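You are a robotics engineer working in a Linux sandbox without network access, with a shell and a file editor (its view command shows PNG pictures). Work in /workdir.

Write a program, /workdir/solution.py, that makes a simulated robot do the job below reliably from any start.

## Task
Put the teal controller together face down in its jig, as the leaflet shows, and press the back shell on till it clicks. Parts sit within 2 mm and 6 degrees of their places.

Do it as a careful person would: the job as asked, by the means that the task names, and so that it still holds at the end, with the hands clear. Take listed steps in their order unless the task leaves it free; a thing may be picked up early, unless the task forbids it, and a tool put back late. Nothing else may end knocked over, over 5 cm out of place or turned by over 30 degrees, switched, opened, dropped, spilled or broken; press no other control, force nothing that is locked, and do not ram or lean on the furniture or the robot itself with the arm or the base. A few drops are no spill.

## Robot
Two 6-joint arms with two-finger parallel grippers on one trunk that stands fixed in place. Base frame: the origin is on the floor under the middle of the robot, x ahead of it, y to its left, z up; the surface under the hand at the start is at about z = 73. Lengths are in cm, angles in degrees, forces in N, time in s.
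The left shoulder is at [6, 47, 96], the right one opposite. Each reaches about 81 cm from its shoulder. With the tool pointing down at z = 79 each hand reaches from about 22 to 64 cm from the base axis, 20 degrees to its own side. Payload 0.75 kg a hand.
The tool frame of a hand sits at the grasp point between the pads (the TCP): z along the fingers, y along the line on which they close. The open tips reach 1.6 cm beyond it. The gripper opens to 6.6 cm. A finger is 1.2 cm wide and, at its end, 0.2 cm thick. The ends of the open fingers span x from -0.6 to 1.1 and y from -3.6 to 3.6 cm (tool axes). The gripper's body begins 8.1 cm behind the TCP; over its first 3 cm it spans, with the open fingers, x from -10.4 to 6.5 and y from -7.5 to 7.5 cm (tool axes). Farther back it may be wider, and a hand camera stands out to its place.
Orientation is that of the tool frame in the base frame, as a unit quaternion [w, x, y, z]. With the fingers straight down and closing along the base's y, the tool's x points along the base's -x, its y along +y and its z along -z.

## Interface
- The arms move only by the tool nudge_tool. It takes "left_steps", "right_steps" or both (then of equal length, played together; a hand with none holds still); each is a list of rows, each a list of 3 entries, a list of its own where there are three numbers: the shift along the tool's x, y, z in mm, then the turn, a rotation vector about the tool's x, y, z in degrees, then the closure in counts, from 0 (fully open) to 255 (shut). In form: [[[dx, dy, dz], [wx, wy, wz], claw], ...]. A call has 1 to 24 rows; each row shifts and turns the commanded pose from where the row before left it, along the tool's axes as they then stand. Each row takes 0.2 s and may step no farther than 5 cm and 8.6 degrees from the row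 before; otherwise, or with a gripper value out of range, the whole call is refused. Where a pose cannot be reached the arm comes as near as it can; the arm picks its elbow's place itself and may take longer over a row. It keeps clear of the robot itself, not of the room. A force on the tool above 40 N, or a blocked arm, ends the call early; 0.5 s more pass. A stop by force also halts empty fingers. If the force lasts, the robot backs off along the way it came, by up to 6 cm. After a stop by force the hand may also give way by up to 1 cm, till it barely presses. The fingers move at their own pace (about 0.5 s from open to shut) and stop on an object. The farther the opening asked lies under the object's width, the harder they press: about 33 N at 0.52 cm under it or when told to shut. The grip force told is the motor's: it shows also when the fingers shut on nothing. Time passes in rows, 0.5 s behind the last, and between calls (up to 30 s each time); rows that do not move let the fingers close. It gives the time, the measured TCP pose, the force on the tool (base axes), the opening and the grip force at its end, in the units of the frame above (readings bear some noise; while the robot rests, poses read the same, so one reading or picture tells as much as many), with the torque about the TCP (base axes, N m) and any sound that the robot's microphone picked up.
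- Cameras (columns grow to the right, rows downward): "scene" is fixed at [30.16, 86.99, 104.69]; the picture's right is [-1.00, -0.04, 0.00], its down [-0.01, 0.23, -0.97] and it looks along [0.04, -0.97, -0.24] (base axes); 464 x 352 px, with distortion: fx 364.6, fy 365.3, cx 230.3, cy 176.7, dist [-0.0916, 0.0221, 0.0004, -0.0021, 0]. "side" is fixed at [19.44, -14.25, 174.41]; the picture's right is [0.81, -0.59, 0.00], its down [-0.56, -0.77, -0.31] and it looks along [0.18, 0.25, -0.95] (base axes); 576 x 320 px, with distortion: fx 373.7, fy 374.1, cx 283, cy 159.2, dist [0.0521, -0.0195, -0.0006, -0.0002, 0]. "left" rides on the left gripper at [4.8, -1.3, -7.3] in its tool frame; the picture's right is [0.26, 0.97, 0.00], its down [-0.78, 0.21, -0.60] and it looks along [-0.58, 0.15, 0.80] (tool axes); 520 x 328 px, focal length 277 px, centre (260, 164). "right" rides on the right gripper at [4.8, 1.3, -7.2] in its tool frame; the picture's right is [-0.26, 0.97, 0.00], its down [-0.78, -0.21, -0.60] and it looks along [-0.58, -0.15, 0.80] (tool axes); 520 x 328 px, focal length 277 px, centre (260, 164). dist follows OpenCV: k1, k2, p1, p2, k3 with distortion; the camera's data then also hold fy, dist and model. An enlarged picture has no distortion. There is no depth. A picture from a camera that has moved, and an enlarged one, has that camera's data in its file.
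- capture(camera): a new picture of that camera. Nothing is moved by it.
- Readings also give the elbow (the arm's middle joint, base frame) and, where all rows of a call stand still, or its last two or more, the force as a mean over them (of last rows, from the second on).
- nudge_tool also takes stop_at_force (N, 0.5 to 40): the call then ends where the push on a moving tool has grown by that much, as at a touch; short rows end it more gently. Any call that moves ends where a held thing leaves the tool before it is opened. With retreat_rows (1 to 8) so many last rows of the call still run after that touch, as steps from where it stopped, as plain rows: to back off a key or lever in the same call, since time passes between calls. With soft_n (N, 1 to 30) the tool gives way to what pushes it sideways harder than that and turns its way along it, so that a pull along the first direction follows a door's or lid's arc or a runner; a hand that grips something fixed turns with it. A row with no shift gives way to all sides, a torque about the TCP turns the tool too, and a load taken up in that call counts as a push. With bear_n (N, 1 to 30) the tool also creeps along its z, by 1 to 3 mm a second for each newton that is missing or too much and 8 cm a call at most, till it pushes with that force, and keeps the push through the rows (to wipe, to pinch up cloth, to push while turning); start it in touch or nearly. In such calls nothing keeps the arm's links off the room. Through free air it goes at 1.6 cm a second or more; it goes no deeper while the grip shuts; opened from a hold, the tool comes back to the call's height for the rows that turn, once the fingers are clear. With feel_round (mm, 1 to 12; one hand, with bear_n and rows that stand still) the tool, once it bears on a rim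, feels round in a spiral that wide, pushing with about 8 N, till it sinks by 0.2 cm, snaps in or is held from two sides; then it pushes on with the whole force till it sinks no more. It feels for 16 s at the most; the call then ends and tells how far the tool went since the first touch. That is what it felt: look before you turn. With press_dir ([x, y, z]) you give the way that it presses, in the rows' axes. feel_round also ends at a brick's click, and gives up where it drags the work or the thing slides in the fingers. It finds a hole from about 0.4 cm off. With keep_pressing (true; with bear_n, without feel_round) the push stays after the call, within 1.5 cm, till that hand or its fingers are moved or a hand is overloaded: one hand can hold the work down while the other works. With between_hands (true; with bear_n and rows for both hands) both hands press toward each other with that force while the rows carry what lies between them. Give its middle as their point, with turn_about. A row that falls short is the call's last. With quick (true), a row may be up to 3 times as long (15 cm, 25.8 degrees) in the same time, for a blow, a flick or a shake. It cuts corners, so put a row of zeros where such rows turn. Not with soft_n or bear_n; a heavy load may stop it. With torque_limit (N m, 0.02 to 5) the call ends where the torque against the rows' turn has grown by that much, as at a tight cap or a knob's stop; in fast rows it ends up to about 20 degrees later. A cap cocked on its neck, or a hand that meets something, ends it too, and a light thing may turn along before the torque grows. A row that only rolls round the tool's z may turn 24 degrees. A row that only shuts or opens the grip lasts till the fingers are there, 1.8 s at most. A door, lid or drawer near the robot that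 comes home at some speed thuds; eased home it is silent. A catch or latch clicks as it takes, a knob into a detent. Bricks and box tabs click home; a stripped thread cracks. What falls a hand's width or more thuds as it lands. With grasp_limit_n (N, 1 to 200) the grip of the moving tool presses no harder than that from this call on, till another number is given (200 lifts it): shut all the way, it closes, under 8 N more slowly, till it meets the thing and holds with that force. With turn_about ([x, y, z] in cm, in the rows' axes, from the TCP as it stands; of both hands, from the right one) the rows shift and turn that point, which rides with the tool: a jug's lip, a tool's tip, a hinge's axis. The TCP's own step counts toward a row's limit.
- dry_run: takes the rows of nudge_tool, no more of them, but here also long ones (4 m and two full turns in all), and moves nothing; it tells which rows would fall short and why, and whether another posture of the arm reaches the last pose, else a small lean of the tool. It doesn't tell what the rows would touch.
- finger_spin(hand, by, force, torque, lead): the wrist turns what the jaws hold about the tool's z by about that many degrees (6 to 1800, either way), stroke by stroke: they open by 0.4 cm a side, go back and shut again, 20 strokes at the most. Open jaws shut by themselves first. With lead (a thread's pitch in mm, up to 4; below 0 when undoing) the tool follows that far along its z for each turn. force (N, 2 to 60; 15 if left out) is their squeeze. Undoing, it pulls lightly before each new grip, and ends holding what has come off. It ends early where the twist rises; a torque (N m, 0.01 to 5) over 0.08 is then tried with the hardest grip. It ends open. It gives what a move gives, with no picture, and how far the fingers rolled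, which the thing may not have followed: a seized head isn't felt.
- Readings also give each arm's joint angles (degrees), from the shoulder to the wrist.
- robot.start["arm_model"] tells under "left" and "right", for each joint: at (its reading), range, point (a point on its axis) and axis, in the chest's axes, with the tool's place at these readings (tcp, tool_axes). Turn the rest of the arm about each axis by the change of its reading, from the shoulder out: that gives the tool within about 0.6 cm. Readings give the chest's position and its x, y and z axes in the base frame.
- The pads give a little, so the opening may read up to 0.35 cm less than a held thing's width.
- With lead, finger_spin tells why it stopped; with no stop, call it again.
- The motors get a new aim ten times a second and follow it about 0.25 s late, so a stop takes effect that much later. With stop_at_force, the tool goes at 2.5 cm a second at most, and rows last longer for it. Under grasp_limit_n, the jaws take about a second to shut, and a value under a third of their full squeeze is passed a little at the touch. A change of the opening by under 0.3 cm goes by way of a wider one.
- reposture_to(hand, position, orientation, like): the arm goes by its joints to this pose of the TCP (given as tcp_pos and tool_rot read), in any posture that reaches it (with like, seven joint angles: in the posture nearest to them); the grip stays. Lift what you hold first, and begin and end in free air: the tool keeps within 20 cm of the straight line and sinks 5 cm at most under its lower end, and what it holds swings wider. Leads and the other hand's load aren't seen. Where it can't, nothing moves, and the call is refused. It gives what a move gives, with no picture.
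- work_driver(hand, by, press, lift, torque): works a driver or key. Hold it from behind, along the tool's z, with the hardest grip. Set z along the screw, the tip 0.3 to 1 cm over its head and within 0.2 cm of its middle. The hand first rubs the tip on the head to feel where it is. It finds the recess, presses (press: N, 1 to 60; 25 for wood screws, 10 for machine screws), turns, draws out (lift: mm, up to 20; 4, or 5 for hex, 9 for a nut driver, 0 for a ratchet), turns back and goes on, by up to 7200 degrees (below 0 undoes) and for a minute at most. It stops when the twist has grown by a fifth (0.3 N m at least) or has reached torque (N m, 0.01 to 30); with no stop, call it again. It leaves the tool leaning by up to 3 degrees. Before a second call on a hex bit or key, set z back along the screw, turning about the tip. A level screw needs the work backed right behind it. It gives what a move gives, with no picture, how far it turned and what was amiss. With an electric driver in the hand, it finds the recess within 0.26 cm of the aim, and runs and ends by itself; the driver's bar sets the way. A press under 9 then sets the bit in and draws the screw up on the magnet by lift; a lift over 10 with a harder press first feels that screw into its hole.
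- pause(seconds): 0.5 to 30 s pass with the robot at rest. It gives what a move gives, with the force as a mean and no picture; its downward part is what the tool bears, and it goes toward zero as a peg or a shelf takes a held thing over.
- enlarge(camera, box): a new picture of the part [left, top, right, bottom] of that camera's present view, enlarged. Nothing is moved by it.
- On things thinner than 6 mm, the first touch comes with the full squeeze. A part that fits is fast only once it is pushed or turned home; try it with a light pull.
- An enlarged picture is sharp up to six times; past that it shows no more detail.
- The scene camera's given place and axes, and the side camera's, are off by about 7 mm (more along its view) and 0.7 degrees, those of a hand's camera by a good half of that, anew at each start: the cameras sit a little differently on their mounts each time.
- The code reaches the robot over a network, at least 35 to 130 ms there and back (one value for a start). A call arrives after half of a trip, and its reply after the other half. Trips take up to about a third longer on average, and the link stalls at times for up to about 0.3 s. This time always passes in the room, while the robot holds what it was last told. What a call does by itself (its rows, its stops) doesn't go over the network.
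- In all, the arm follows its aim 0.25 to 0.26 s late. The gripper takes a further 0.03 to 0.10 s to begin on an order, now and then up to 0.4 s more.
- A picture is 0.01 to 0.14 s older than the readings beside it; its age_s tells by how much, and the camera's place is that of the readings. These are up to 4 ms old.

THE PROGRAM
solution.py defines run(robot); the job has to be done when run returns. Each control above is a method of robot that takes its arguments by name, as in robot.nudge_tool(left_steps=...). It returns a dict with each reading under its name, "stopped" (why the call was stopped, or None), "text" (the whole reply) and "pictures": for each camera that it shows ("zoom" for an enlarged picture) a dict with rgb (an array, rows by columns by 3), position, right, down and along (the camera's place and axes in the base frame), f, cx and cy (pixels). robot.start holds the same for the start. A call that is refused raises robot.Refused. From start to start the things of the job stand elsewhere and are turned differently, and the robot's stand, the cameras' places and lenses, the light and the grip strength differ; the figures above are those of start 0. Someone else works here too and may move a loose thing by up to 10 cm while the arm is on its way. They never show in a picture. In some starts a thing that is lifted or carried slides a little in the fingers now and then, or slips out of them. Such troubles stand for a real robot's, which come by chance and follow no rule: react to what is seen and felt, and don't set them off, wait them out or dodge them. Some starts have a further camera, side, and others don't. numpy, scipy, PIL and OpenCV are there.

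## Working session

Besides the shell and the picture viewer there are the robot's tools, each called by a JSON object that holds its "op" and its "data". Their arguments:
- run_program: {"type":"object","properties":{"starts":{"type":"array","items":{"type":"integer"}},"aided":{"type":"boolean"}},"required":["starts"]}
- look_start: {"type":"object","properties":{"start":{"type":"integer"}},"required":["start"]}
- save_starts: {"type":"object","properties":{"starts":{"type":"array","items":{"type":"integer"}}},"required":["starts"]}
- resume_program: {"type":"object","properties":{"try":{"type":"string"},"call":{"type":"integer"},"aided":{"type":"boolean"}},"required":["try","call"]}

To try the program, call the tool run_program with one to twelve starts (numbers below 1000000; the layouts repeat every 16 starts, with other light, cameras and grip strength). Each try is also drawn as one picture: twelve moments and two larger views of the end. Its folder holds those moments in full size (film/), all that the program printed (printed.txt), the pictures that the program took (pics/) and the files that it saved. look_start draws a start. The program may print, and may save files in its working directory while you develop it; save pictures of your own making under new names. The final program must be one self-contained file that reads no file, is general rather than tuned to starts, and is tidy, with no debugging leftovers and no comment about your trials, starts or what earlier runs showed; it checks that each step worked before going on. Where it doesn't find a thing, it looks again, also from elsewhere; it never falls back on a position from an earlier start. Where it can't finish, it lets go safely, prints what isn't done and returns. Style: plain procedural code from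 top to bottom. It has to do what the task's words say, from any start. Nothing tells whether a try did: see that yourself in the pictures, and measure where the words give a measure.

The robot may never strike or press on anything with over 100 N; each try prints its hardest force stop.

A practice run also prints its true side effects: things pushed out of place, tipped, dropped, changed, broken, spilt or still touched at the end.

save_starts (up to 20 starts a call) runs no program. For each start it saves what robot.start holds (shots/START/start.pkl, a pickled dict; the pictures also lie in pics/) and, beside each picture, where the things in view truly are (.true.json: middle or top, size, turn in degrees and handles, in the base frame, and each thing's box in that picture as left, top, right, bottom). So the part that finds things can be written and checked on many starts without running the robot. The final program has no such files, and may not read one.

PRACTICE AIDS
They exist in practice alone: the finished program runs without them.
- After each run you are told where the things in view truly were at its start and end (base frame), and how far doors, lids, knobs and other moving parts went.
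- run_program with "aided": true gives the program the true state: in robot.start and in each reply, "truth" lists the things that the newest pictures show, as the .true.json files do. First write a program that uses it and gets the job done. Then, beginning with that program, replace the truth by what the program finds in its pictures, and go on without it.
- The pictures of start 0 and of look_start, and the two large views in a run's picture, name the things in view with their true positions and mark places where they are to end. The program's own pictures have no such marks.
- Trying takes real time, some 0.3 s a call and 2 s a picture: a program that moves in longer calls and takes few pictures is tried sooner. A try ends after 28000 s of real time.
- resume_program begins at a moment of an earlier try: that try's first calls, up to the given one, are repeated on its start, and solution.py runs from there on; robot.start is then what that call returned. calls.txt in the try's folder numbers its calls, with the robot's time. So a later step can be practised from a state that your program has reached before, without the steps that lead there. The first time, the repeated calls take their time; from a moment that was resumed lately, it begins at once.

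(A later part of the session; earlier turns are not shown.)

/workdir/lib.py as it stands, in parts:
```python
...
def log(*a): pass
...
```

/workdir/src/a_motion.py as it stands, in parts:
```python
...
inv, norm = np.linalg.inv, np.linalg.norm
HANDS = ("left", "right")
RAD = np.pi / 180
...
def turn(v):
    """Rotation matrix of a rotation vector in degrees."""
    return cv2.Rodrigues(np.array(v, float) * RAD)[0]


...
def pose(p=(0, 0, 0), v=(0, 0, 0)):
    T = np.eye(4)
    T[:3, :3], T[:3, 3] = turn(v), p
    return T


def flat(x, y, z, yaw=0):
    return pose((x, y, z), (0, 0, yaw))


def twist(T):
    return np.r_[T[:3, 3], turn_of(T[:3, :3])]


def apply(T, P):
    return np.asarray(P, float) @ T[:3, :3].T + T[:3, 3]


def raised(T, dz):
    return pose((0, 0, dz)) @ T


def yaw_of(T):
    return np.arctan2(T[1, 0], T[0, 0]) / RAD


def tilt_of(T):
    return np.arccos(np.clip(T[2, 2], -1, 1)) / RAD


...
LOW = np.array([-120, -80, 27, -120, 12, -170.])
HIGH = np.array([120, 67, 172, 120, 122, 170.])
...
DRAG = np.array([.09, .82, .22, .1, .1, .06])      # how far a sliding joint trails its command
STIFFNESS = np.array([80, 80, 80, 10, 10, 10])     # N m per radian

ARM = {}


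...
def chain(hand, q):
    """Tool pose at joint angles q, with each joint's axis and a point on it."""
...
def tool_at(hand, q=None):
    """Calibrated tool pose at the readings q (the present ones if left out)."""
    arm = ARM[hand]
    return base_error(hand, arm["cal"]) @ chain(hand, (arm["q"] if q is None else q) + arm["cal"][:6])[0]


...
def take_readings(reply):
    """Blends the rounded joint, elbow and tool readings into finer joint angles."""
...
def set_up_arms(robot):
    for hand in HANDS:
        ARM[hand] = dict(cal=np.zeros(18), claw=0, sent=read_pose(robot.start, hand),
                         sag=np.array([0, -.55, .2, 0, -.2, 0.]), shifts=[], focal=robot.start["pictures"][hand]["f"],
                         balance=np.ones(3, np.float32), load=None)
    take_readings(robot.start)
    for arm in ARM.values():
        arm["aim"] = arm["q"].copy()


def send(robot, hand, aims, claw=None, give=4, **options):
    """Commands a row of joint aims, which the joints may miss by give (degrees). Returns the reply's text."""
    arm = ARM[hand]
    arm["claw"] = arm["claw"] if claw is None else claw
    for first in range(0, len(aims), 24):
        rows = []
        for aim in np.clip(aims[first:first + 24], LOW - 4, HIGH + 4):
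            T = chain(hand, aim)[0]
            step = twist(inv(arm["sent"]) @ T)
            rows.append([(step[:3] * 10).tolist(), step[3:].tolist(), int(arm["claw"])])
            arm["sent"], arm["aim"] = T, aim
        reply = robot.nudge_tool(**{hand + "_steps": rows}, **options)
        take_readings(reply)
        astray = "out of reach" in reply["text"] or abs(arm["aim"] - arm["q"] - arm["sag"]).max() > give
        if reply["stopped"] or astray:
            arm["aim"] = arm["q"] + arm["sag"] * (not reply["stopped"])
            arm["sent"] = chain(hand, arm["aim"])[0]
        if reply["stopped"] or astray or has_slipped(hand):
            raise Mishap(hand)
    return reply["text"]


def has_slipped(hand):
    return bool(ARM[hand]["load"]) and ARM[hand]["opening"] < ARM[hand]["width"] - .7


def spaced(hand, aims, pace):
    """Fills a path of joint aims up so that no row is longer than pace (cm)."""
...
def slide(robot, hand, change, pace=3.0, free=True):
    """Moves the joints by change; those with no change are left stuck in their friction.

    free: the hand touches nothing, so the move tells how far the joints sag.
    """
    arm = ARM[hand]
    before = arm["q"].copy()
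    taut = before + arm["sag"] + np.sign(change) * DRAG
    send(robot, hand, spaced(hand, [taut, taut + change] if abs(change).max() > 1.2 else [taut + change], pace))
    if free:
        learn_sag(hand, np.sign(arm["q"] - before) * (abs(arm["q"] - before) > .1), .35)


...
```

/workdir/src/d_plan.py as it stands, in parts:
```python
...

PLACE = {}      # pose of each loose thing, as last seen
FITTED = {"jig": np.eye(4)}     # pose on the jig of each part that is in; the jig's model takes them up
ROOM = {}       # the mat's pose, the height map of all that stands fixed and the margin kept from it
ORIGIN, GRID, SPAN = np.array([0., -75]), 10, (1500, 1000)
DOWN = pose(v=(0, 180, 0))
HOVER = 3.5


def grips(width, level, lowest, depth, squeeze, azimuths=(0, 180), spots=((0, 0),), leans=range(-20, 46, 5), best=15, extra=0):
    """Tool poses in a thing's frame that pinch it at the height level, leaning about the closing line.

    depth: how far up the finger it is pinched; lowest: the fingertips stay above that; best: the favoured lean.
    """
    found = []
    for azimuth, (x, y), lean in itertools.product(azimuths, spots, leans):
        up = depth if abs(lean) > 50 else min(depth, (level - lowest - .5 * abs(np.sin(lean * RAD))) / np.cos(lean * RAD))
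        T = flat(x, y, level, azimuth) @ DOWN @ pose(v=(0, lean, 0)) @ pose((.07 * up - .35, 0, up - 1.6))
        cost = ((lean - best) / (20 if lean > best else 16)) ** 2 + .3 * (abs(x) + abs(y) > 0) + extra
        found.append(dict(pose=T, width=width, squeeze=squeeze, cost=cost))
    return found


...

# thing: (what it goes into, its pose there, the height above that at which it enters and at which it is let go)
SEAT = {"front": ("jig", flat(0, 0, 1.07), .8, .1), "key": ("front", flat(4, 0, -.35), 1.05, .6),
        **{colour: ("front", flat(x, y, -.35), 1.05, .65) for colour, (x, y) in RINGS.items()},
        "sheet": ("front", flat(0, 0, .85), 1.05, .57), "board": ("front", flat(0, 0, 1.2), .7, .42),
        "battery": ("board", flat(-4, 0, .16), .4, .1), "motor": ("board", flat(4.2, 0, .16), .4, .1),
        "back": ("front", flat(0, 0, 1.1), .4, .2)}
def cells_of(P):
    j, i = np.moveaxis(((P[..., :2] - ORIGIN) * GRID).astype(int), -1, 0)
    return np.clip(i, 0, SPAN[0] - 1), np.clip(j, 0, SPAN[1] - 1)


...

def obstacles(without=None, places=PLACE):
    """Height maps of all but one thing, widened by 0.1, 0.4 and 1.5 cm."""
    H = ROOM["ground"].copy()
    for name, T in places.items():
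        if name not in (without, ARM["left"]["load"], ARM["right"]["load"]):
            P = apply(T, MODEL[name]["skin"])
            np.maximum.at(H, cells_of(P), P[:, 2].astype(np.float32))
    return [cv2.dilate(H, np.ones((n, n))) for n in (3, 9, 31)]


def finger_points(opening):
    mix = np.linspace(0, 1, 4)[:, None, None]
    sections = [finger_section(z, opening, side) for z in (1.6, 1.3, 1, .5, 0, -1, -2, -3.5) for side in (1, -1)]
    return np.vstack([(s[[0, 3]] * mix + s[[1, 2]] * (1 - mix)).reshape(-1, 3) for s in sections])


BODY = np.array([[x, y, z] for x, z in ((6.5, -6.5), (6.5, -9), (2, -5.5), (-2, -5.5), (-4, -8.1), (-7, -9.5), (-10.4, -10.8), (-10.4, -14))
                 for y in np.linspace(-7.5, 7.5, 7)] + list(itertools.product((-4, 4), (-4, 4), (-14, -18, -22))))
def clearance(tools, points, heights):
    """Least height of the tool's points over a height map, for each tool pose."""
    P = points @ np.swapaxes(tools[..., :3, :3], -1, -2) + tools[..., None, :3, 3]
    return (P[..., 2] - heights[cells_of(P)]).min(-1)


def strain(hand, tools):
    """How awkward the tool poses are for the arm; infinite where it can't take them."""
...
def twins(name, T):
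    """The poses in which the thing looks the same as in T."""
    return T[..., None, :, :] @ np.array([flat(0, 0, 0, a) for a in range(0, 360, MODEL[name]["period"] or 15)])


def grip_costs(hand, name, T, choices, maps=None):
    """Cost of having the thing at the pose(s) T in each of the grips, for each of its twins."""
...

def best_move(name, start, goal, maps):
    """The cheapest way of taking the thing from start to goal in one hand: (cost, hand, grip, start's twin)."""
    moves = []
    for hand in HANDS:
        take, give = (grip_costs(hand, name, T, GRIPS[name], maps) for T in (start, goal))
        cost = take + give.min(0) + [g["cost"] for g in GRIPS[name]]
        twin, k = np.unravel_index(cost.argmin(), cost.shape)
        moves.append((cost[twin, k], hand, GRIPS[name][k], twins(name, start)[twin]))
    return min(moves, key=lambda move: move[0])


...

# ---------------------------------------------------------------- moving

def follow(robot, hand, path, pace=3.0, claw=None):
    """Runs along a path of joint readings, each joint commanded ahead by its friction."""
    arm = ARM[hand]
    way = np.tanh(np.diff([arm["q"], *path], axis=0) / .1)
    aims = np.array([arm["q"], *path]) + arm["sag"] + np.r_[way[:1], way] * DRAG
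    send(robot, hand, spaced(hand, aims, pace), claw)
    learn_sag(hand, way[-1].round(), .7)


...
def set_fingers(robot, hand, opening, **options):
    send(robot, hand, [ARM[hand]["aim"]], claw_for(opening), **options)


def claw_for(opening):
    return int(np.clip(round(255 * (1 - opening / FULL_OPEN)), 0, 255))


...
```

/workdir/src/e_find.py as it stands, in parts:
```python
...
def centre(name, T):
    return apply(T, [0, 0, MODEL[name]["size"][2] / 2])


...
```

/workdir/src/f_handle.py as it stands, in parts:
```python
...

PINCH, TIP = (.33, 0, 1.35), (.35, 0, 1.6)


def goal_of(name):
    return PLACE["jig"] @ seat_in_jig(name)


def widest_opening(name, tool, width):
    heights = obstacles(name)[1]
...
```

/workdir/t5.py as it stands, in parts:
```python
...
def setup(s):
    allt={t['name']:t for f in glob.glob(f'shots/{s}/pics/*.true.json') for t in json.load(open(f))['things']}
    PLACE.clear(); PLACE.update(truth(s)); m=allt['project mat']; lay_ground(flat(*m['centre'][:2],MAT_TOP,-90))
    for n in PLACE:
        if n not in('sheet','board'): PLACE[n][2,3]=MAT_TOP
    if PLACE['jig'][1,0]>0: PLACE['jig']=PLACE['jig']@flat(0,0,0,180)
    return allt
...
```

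```bash
cd /workdir && cp -r src src_bak1 && mv exp.py exp_hook.py && python3 - <<'E'
import re
def sub(f,a,b,n=1):
    s=open(f).read(); assert s.count(a)>=1,(f,a); open(f,'w').write(s.replace(a,b,n))
A='src/a_motion.py'
sub(A,'STIFFNESS = np.array([80, 80, 80, 10, 10, 10])     # N m per radian\n\nARM = {}\n',
'STIFFNESS = np.array([200, 200, 200, 26, 26, 26])   # N m per radian\n\nARM = {}\nCLICKS = []     # times at which a catch was heard\n')
sub(A,'balance=np.ones(3, np.float32), load=None)','balance=np.ones(3, np.float32), load=None, troubled=False)')
s=open(A).read()
i=s.index('def send('); j=s.index('def has_slipped')
s=s[:i]+'''def send(robot, hand, aims, pace=3.0, claw=None, give=4, **options):
    """Commands a path of joint aims at pace (cm a row); the joints may miss them by give (degrees)."""
    arm = ARM[hand]
    arm["claw"] = arm["claw"] if claw is None else claw
    aims = spaced(hand, np.clip(aims, LOW - 4, HIGH + 4), pace)
    for first in range(0, len(aims), 24):
        rows = []
        for aim in aims[first:first + 24]:
            T = chain(hand, aim)[0]
            step = twist(inv(arm["sent"]) @ T)
            rows.append([(step[:3] * 10).tolist(), step[3:].tolist(), int(arm["claw"])])
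            arm["sent"], arm["aim"] = T, aim
        reply = robot.nudge_tool(**{hand + "_steps": rows}, **options)
        take_readings(reply)
        if any(sound in reply["text"].partition("heard:")[2] for sound in ("snap", "click")):
            CLICKS.append(reply["time_s"])
        astray = "out of reach" in reply["text"] or abs(arm["aim"] - arm["q"] - arm["sag"]).max() > give
        if reply["stopped"] or astray:
            arm["aim"] = arm["q"] + arm["sag"] * (not reply["stopped"])
            arm["sent"] = chain(hand, arm["aim"])[0]
        if reply["stopped"] or astray or has_slipped(hand):
            arm["troubled"] = True
            raise Mishap


'''+s[j:]
s=s.replace('send(robot, hand, spaced(hand, [taut, taut + change] if abs(change).max() > 1.2 else [taut + change], pace))','send(robot, hand, [taut, taut + change] if abs(change).max() > 1.2 else [taut + change], pace)')
open(A,'w').write(s)
D='src/d_plan.py'
sub(D,'send(robot, hand, spaced(hand, aims, pace), claw)','send(robot, hand, aims, pace, claw)')
sub(D,'send(robot, hand, [ARM[hand]["aim"]], claw_for(opening), **options)','send(robot, hand, [ARM[hand]["aim"]], claw=claw_for(opening), **options)')
E
grep -n "send(" src/*.py; grep -n "left the tool" -B6 -A6 runs/*/log.txt | cut -c1-220 | head -40
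```

```text
src/a_motion.py:172:def send(robot, hand, aims, pace=3.0, claw=None, give=4, **options):
src/a_motion.py:228:    send(robot, hand, [taut, taut + change] if abs(change).max() > 1.2 else [taut + change], pace)
src/d_plan.py:168:    send(robot, hand, aims, pace, claw)
src/d_plan.py:216:    send(robot, hand, [ARM[hand]["aim"]], claw=claw_for(opening), **options)
src/f_handle.py:166:    send(robot, hand, aims + [0, DRAG[1] - depth / downhill(hand)[2], 0, 0, 0, 0])
src/f_handle.py:277:    reply = send(robot, hand, [ARM[hand]["aim"]] * 20, bear_n=force)
runs/027_start9/log.txt-34- 671.7 c438 see#12 back r r0.3 q 0.94 seen 0.85 paint 1.00 share 0.60 next 0.94 [ 33.58 -33.57  74.61] yaw 36.5 tilt 0.9  0.2s
runs/027_start9/log.txt-35- 671.7 c438 held change [ 0.06 -0.02 -0.61 -0.01 -0.25 -0.  ] opening 5.74
runs/027_start9/log.txt-36- 681.1 c441 see#13 back r r0.3 q 0.93 seen 0.84 paint 1.00 share 0.62 next 0.93 [54.81 -9.79 78.75] yaw -88.8 tilt 2.3  0.2s
runs/027_start9/log.txt-37- 681.1 c441 held change [ 0.28 -0.05  0.11 -1.51  3.78  0.21] opening 5.72
runs/027_start9/log.txt-38- 681.1 c442 see#14 jig r r2.0 q 0.72 seen 0.78 paint 0.86 share 0.31 next 0.71 [46.85 -5.49 73.8 ] yaw -88.3 tilt 3.0  0.2s
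runs/027_start9/log.txt-39- 681.1 c442 jig change [ 0.08  0.09 -0.03  0.32 -1.56  0.45]
runs/027_start9/log.txt:40: 684.0 c443 STOPPED stopped in row 9 (right hand): the held thing left the tool; the commanded pose is now the measured one
runs/027_start9/log.txt-41- 684.0 c443 DEVIATE right aim [ 43.58  51.96  56.32   3.39  66.09 130.5 ] q [ 41.18  52.17  50.9    4.81  70.83 128.55] []
runs/027_start9/log.txt-42- 686.1 c445 settled 2 [-0.87 -0.13  0.63  0.05  0.05  0.06]
runs/027_start9/log.txt-43- 686.1 c445 CHECKPOINT over back
runs/027_start9/log.txt-44- 686.1 c446 see#15 seat change [ 0.   -0.02 -0.   -0.   -0.01  0.29] seen 0.21 share 0.02
runs/027_start9/log.txt-45- 687.9 c448 settled 2 [-0.36 -0.25 -0.24 -0.28  0.48  0.2 ]
runs/027_start9/log.txt-46- 687.9 c448 before [0.09 0.05 0.33]
```

```bash
cd /workdir && sed -n 168,200p src/a_motion.py && ls exp*.py && diff <(cat src_bak1/[c-g]*.py) <(cat src/[c-g]*.py)
```

```text
    for arm in ARM.values():
        arm["aim"] = arm["q"].copy()


def send(robot, hand, aims, pace=3.0, claw=None, give=4, **options):
    """Commands a path of joint aims at pace (cm a row); the joints may miss them by give (degrees)."""
    arm = ARM[hand]
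    arm["claw"] = arm["claw"] if claw is None else claw
    aims = spaced(hand, np.clip(aims, LOW - 4, HIGH + 4), pace)
    for first in range(0, len(aims), 24):
        rows = []
        for aim in aims[first:first + 24]:
            T = chain(hand, aim)[0]
            step = twist(inv(arm["sent"]) @ T)
            rows.append([(step[:3] * 10).tolist(), step[3:].tolist(), int(arm["claw"])])
            arm["sent"], arm["aim"] = T, aim
        reply = robot.nudge_tool(**{hand + "_steps": rows}, **options)
        take_readings(reply)
        if any(sound in reply["text"].partition("heard:")[2] for sound in ("snap", "click")):
            CLICKS.append(reply["time_s"])
        astray = "out of reach" in reply["text"] or abs(arm["aim"] - arm["q"] - arm["sag"]).max() > give
        if reply["stopped"] or astray:
            arm["aim"] = arm["q"] + arm["sag"] * (not reply["stopped"])
            arm["sent"] = chain(hand, arm["aim"])[0]
        if reply["stopped"] or astray or has_slipped(hand):
            arm["troubled"] = True
            raise Mishap


def has_slipped(hand):
    return bool(ARM[hand]["load"]) and ARM[hand]["opening"] < ARM[hand]["width"] - .7


exp_hook.py
497c497
<     send(robot, hand, spaced(hand, aims, pace), claw)
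---
>     send(robot, hand, aims, pace, claw)
545c545
<     send(robot, hand, [ARM[hand]["aim"]], claw_for(opening), **options)
---
>     send(robot, hand, [ARM[hand]["aim"]], claw=claw_for(opening), **options)
```

```bash
cd /workdir && python3 - <<'E'
def sub(f,a,b,n=1):
    s=open(f).read(); assert s.count(a)>=1,(f,a); open(f,'w').write(s.replace(a,b,n))
def between(f,a,b,new):
    s=open(f).read(); i=s.index(a); j=s.index(b,i+1) if b else len(s); open(f,'w').write(s[:i]+new+s[j:])
A='src/a_motion.py'
sub(A,'''        if reply["stopped"] or astray or has_slipped(hand):
            arm["troubled"] = True
            raise Mishap


def has_slipped(hand):
    return bool(ARM[hand]["load"]) and ARM[hand]["opening"] < ARM[hand]["width"] - .7
''','''        slipped = arm["load"] and (arm["opening"] < arm["width"] - .7 or "left the tool" in reply["text"])
        if slipped:
            log("SLIPPED", arm["load"], arm["opening"], tool_at(hand)[:3, 3])
            release(hand, "lost")
        if reply["stopped"] or astray or slipped:
            arm["troubled"] = True
            raise Mishap


def release(hand, status):
    """Notes where the hand's load has left it."""
    arm = ARM[hand]
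    PLACE[arm["load"]], STATUS[arm["load"]], arm["load"] = tool_at(hand) @ arm["held"], status, None
''')
sub(A,'''ARM = {}
CLICKS = []     # times at which a catch was heard
''','''ARM = {}        # each arm's calibration, readings, last command and load
PLACE = {}      # pose of each loose thing, as last seen
STATUS = {}     # of each part: "loose", "lost", "laid" (let go at its seat) or "fitted"
CLICKS = []     # times at which a catch was heard
''')
D='src/d_plan.py'
sub(D,'PLACE = {}      # pose of each loose thing, as last seen\n','')
sub(D,'''HOVER = 3.5
''','''HOVER = 3.5
PINCH, TIP = (.33, 0, 1.35), (.35, 0, 1.6)      # points between the fingers, in the tool's frame
''')
between(D,'def grips(','# thing: (what it goes',
'''def grips(width, level, lowest, depth, squeeze, azimuths=(0, 180), spots=((0, 0),), leans=range(-20, 46, 5), best=15, extra=0, fits=True):
    """Tool poses in a thing's frame that pinch it at the height level, leaning about the closing line.

    depth: how far up the finger it is pinched; lowest: the fingertips stay above that; best: the favoured lean;
    extra: added to their cost; fits: the thing can be put into its seat with them, not only carried.
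    """
    found = []
    for azimuth, (x, y), lean in itertools.product(azimuths, spots, leans):
        up = depth if abs(lean) > 50 else min(depth, (level - lowest - .5 * abs(np.sin(lean * RAD))) / np.cos(lean * RAD))
        T = flat(x, y, level, azimuth) @ DOWN @ pose(v=(0, lean, 0)) @ pose((.07 * up - .35, 0, up - 1.6))
        cost = ((lean - best) / (20 if lean > best else 16)) ** 2 + .3 * (abs(x) + abs(y) > 0) + extra
        found.append(dict(pose=T, width=width, squeeze=squeeze, cost=cost, fits=fits))
    return found


BUTTON_GRIPS = (grips(1.4, 1.125, .3, .25, 25, (0,), leans=range(-50, 51, 5), best=0)
                + grips(1.1, .35, 0, .25, 25, (0,), leans=(135, 140, 145, 215, 220, 225), best=180, fits=False))
GRIPS = {"jig": grips(1.38, 1.45, .8, .4, 30, (90, 270), itertools.product((-4.1, 4.1), (-3.5, 3.5)))
         + grips(1.38, 1.45, .8, .4, 30, spots=((-7.6, 0), (7.6, 0))),
         "front": grips(5.8, .65, .2, .25, 20, spots=((0, 0), (-2, 0), (2, 0))),
         "back": grips(5.8, .55, .15, .25, 20, (0,), ((0, 0), (-2, 0), (2, 0))),
         "sheet": grips(4.4, .08, -.3, .3, 14, spots=((0, 0), (-1.2, 0), (1.2, 0))) + grips(4.4, .08, .03, .3, 14, extra=8),
         "board": grips(4.8, .08, -.3, .24, 20, spots=((0, 0), (-1.2, 0), (1.2, 0))) + grips(4.8, .08, .03, .24, 20, extra=8)
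         + grips(4.1, .4, .18, .2, 25, (90, 270), [(-4, 0)], extra=3) + grips(3.08, .4, .18, .2, 25, (90, 270), [(4.2, 0)], extra=3),
         "battery": grips(2.6, .45, .17, .2, 12) + grips(3.6, .55, .33, .2, 12, (90, 270), extra=1),
         "motor": grips(1.4, .55, .2, .2, 14) + grips(2.6, .65, .35, .2, 14, (90, 270), extra=1),
         "key": grips(2.9, 1.125, .3, .28, 25, range(0, 90, 15), leans=range(-30, 6, 5), best=-3)
         + grips(2.9, 1.125, .3, .28, 25, range(0, 90, 15), leans=range(10, 51, 10), best=0, fits=False),
         **{colour: BUTTON_GRIPS for colour in RINGS}}

''')
sub(D,'''def obstacles(without=None, places=PLACE):''','''def obstacles(without=None):''')
sub(D,'''    for name, T in places.items():
        if name not in (without, ARM["left"]["load"], ARM["right"]["load"]):''','''    for name, T in PLACE.items():
        if name not in (without, ARM["left"]["load"], ARM["right"]["load"]) and STATUS.get(name) != "lost":''')
between(D,'def best_move(','# ---------------------------------------------------------------- moving',
'''def fitting(name):
    return [g for g in GRIPS[name] if g["fits"]]


def least_cost(name, T, choices, maps=None):
    """Cost of the best way of having the thing in a hand at the pose(s) T."""
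    own = [g["cost"] for g in choices]
    return np.min([(grip_costs(hand, name, T, choices, maps) + own).min((-2, -1)) for hand in HANDS], 0)


def best_move(name, start, goal, maps, choices, hands=HANDS):
    """The cheapest way of taking the thing from start to goal in one hand: (cost, hand, grip, start's twin)."""
    moves = []
    for hand in hands:
        take, give = (grip_costs(hand, name, T, choices, maps) for T in (start, goal))
        cost = take + give.min(0) + [g["cost"] for g in choices]
        twin, k = np.unravel_index(cost.argmin(), cost.shape)
        moves.append((cost[twin, k], hand, choices[k], twins(name, start)[twin]))
    return min(moves, key=lambda move: move[0])


def free_mat(name, poses, maps, gap):
    """Which of the level poses leave the thing on the bare mat, with a gap all round."""
    free = cv2.distanceTransform((abs(maps[0] - MAT_TOP) < .05).astype(np.uint8), cv2.DIST_L2, 5) / GRID
    a, b, _ = MODEL[name]["size"]
    spine = at(np.linspace([b - a, 0], [a - b, 0], 5), 0)
    return clearance(poses * [[1], [1], [0], [1]], spine, -free) > b + gap


def resting_places(name, maps, lying):
    """Poses in which the thing could be put down on a free part of the mat, upright or on its side."""
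    yaws = range(0, 360 if lying else MODEL[name]["period"] or 1, 15)
    poses = np.array([ROOM["mat"] @ flat(x, y, 0, yaw) for x in range(-32, 33, 2) for y in range(-14, 15) for yaw in yaws])
    poses = poses[free_mat(name, poses, maps, 1 + lying)]
    poses = np.random.default_rng(0).permutation(poses)[:2500]
    return poses @ pose((0, 0, MODEL[name]["size"][0]), (0, 90, 0)) if lying else poses


def plan_stop(name, start, maps, choices, hands=HANDS):
    """The best move from start to a resting place on the way to the seat: (cost, hand, grip, start's twin, place)."""
    goal = raised(goal_of(name), SEAT[name][3])
    stops = resting_places(name, maps, name in RINGS and tilt_of(start) > 135)

    def leg(T, choices, hands):
        least = np.full(len(stops), np.inf)
        for hand in hands:
            for grip, cost in zip(choices, grip_costs(hand, name, T, choices, maps).min(0)):
                if np.isfinite(cost):
                    least = np.minimum(least, grip_costs(hand, name, stops, [grip]).min((1, 2)) + cost + grip["cost"])
        return least

    rough = leg(start, choices, hands) + np.minimum(leg(goal, fitting(name), HANDS), 40)
    plans = [(np.inf, None, None, None, None)]
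    for stop in stops[np.argsort(rough + .01 * norm(stops[:, :2, 3] - start[:2, 3], axis=1))[:16]]:
        first, second = best_move(name, start, stop, maps, choices, hands), best_move(name, stop, goal, maps, fitting(name))
        plans.append((first[0] + min(second[0], 40) + (9 if name in ("sheet", "board") else 4), *first[1:], stop))
    return min(plans, key=lambda plan: plan[0])


def on_ground(name, T):
    """The pose T, raised if it reaches into the ground."""
    skin = apply(T, MODEL[name]["skin"])
    return raised(T, max(np.median(ROOM["ground"][cells_of(skin)]) - skin[:, 2].min(), 0))


def plan_move(name):
    """The part's next move toward its seat: (cost, hand, grip, the pose it is taken at, a resting place or None)."""
    start, maps = on_ground(name, PLACE[name]), obstacles(name)
    direct = best_move(name, start, raised(goal_of(name), SEAT[name][3]), maps, fitting(name)) + (None,)
    return direct if direct[0] <= 6 else min(direct, plan_stop(name, start, maps, GRIPS[name]), key=lambda plan: plan[0])


def seat_in_jig(name):
    """Where the part sits on the jig, or will."""
    return FITTED[name] if name in FITTED else seat_in_jig(SEAT[name][0]) @ SEAT[name][1]


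def goal_of(name):
    return PLACE["jig"] @ seat_in_jig(name)


def handier_place():
    """A pose near the jig's own from which the seats are much easier to reach, or None."""
    jig, maps = flat(*PLACE["jig"][:2, 3], MAT_TOP, yaw_of(PLACE["jig"])), obstacles("jig")
    moves = np.array([m for m in itertools.product(range(-3, 4), range(-3, 4), range(-18, 19, 6)) if norm(m[:2]) < 3.7])
    poses = np.array([pose((x, y, 0)) @ jig @ flat(0, 0, 0, yaw) for x, y, yaw in moves])
    cost = norm(moves * [1, 1, .2], axis=1) / 2
    for name in SEAT:
        if name not in FITTED:
            cost += np.minimum(least_cost(name, poses @ seat_in_jig(name), fitting(name)), 25)
    gain = cost[~moves.any(1)] - cost
    gain *= clearance(poses, MODEL["jig"]["skin"][::7] * [1, 1, 0] + [0, 0, .1], maps[1]) > 0
    log("JIG GAIN", gain.max(), moves[gain.argmax()], cost[gain.argmax()])
    return poses[gain.argmax()] if gain.max() > 18 else None


def fingertip_poses(point):
    """Tool poses that have the tip of the shut fingers at the point."""
    return np.array([flat(*point, azimuth) @ DOWN @ pose(v=(0, lean, 0)) @ pose(-np.array(TIP))
                     for azimuth in range(0, 360, 15) for lean in range(-30, 46, 5)])


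def plan_shove(name):
    """How to push a thing that no grip can take to where one can: (cost, hand, first and last tool pose, its new pose)."""
    T = on_ground(name, PLACE[name])
    maps, with_it, tips = obstacles(name), obstacles(), finger_points(0)
    skin, middle, upright = apply(T, MODEL[name]["skin"]), centre(name, T), fingertip_poses((0, 0, 0))
    plans = [(np.inf, None, None, None, None)]
    for angle, length in itertools.product(range(0, 360, 20), (3, 6, 10)):
        way, side, _ = turn([0, 0, angle]).T
        end = flat(*(middle + way * length)[:2], MAT_TOP, yaw_of(T)) if tilt_of(T) < 45 else pose(way * length) @ T
        swept = np.array([pose(way * s) for s in np.arange(1, length)])
        if clearance(swept, skin[::5], maps[0]).min() < -.2 or not free_mat(name, flat(*end[:3, 3], yaw_of(T)), maps, .8):
            continue
        line = skin[abs((skin - middle) @ side) < .5]
        rear = line[line @ way < (line @ way).min() + .3]
        edge = np.r_[(middle + way * ((rear - middle) @ way).min())[:2], rear[:, 2].mean() - .1]
        onward = least_cost(name, end, GRIPS[name], maps) + length / 3
        for hand, gap in itertools.product(HANDS, (1, 1.8, 2.6)) if np.isfinite(onward) else ():
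            first = pose(edge - way * gap) @ upright
            last = pose(way * (gap + length - .6)) @ first
            cost = onward + gap + strain(hand, first) + strain(hand, raised(first, HOVER)) + strain(hand, last) + 10 * (1 + first[:, 2, 2])
            k = np.flatnonzero(np.isfinite(cost))
            k = k[(clearance(first[k], tips, with_it[0]) > 0) & (clearance(last[k], tips, maps[0]) > 0)
                  & (clearance(first[k], BODY, with_it[2]) > .5) & (clearance(last[k], BODY, maps[2]) > .5)]
            plans += [(cost[i], hand, first[i], last[i], end) for i in k]
    return min(plans, key=lambda plan: plan[0])


''')
sub(D,'''        line = skin[abs((skin - middle) @ side) < .5]
        rear = line[line @ way < (line @ way).min() + .3]''','''        strip = skin[abs((skin - middle) @ side) < .5]
        rear = strip[strip @ way < (strip @ way).min() + .3]''')
F='src/f_handle.py'
sub(F,'''PINCH, TIP = (.33, 0, 1.35), (.35, 0, 1.6)


def goal_of(name):
    return PLACE["jig"] @ seat_in_jig(name)


''','')
E
cat > t4.py <<'E'
from t5 import *
for s in map(int,sys.argv[1:]) if sys.argv[1:] else range(16):
    setup(s); t=time.time(); jig=PLACE['jig']
    import builtins; g=plan_move.__globals__; msg=[]; g['log']=lambda *a: msg.append(a[1:])
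    h=handier_place()
    out=f'{s} jig {jig[:2,3]} {yaw_of(jig):.0f} gain {msg[0][0]:.0f} {msg[0][1]} {msg[0][2]:.0f} {time.time()-t:.1f}s: '
    if h is not None:
        m=best_move('jig',jig,h,obstacles('jig'),GRIPS['jig']); out+=f'DRAG {m[0]:.1f}{m[1][0]} '; PLACE['jig']=h
    for n in SEAT:
        c,h,g,T,stop=plan_move(n)
        if not np.isfinite(c):
            p=plan_shove(n); out+=f'SHOVE {p[0]:.1f} {p[1]} '
            if p[1]:
                out+=f'{(p[4]-PLACE[n])[:2,3]} lean {tilt_of(p[2]@DOWN):.0f} '; PLACE[n]=p[4]; c,h,g,T,stop=plan_move(n)
        lean=np.degrees(np.arcsin(g['pose'][2,0]))
        out+=f"{n[:3]} {c:.0f}{h[0].upper()}{lean:.0f}{'x' if abs(g['pose'][0,1])>.9 and n!='key' else ''}{'*' if stop is not None else ''} "
        PLACE[n]=goal_of(n)
    print(out,'%.0fs'%(time.time()-t))
E
time python3 t4.py
```

```text
0 jig [47.  4.] -90 gain 1 [-1  1  0] 2 1.9s: fro 0L15 key 1L-15 pur 0L5 ora 0L10 whi 0L5 yel 0L5 she 0L15 boa 1R30 bat 4R45 mot 0R25 bac 1R25  2s
1 jig [57.6 23.3] -83 gain -0 [-3  2  0] 2 2.0s: fro 0L15 key 0L-10 pur 0L-0 ora 0L-0 whi 0L-0 yel 0L-0 she 0L15 boa 6L40x bat 4R20* mot 0L15 bac 4L-15  4s
2 jig [56.7 -6.2] -73 gain 83 [ -3  -2 -18] 13 2.1s: DRAG 0.4r fro 5L15* key 4L-5* pur 4R20 ora 6L-0* whi 6L45 yel 2R20 she 1R25 boa 0R25 bat 3R25 mot 1R15x bac 0R25  6s
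3 jig [52. -6.] -90 gain 6 [-3 -2  6] 5 1.8s: fro 6L20* key 0R-10 pur 4L30 ora 3L25 whi 4L30 yel 2R20 she 0R25 boa 0R25 bat 3R35x mot 0R20 bac 0R25  2s
4 jig [47. -6.] -90 gain 1 [-2 -2  0] 2 1.8s: fro 2L30 key 2R-20 pur 2R15 ora 1L20 whi 2L25 yel 2L20 she 0R15 boa 0R15 bat 0R20 mot 0R10 bac 0R15  2s
5 jig [47. -6.] -90 gain 1 [-2 -2  0] 2 1.8s: fro 5L20* key 2R-20 pur 2L25 ora 1L20 whi 1R15 yel 2L20 she 0R15 boa 0R15 bat 1L25 mot 1R5 bac 0R15  3s
6 jig [53.  7.] -89 gain 5 [-3  2  0] 3 1.8s: fro 1L20 key 2L-25 pur 0L10 ora 0L10 whi 0L10 yel 10R40* she 1L25 boa 16R15x* bat 4R15* mot 6R15* bac 4R15*  5s
7 jig [ 47. -11.] -90 gain -0 [ -3  -2 -18] 3 1.7s: fro 4L15* key 1R-15 pur 0R5 ora 3L30 whi 0R5 yel 0R10 she 0R15 boa 0R15 bat 0R15 mot 0R15 bac 0R15  2s
8 jig [54.2 -7.6] -86 gain 9 [ -3  -2 -12] 6 1.7s: fro 5L15* key 6L-15* pur 3R25 ora 2R25 whi 4R30 yel 6R40 she 1R25 boa 1R25 bat 6L15* mot 1R20 bac 1R25  4s
9 jig [47. -6.] -90 gain 1 [-2 -2  0] 2 1.7s: fro 2L30 key 4L-5* pur 2L25 ora 1R15 whi 1R15 yel 2L20 she 0R15 boa 0R15 bat 0R20 mot 0R10 bac 0R15  3s
10 jig [54.8 -7.6] -80 gain 14 [-3 -2 -6] 7 1.8s: SHOVE 8.1 left [-6.  0.] lean 30 fro 8L20* key 5L-5* pur 7L45 ora 2R25 whi 2R25 yel 2R20 she 2R30 boa 2R30 bat 6L15* mot 1R15x bac 2R30  6s
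11 jig [57. -6.] -90 gain 43 [-3 -2 -6] 13 1.9s: DRAG 0.4r fro 7L15* key 3R-25 pur 4R30 ora 6L40 whi 6L-0* yel 6R40 she 0R25 boa 1R25 bat 1R30 mot 0R15 bac 0R25  4s
12 jig [46.3  4.2] -102 gain 0 [-1  1  0] 1 1.9s: fro 0L20 key 10R40* pur 0L5 ora 1L20 whi 0L5 yel 0L-0 she 0L20 boa 1R25 bat 2R35 mot 0R15 bac 1R25  3s
13 jig [ 52. -11.] -90 gain 1 [-2 -2  6] 2 1.8s: fro 6L30* key 0R-5 pur 4R25 ora 5R40 whi 5R40 yel 4L-0* she 0R15 boa 0R15 bat 0R20 mot 0R20 bac 0R15  4s
14 jig [52. -1.] -90 gain 8 [-3  2  6] 7 2.0s: fro 3L35 key 5L-5* pur 3L25 ora 1L20 whi 2L25 yel 2L20 she 2R30 boa 2R30 bat 5R15* SHOVE inf None mot infL-20 bac 2R30  5s
15 jig [52. -1.] -90 gain 8 [-3  2  6] 7 1.8s: fro 2L35 key 1R-15 pur 2L25 ora 1L20 whi 2L25 yel 2L20 she 2R30 boa 2R30 bat 5R15* mot 1R25 bac 2R25  3s
real	0m57.695s
user	1m1.945s
sys	0m3.831s
```

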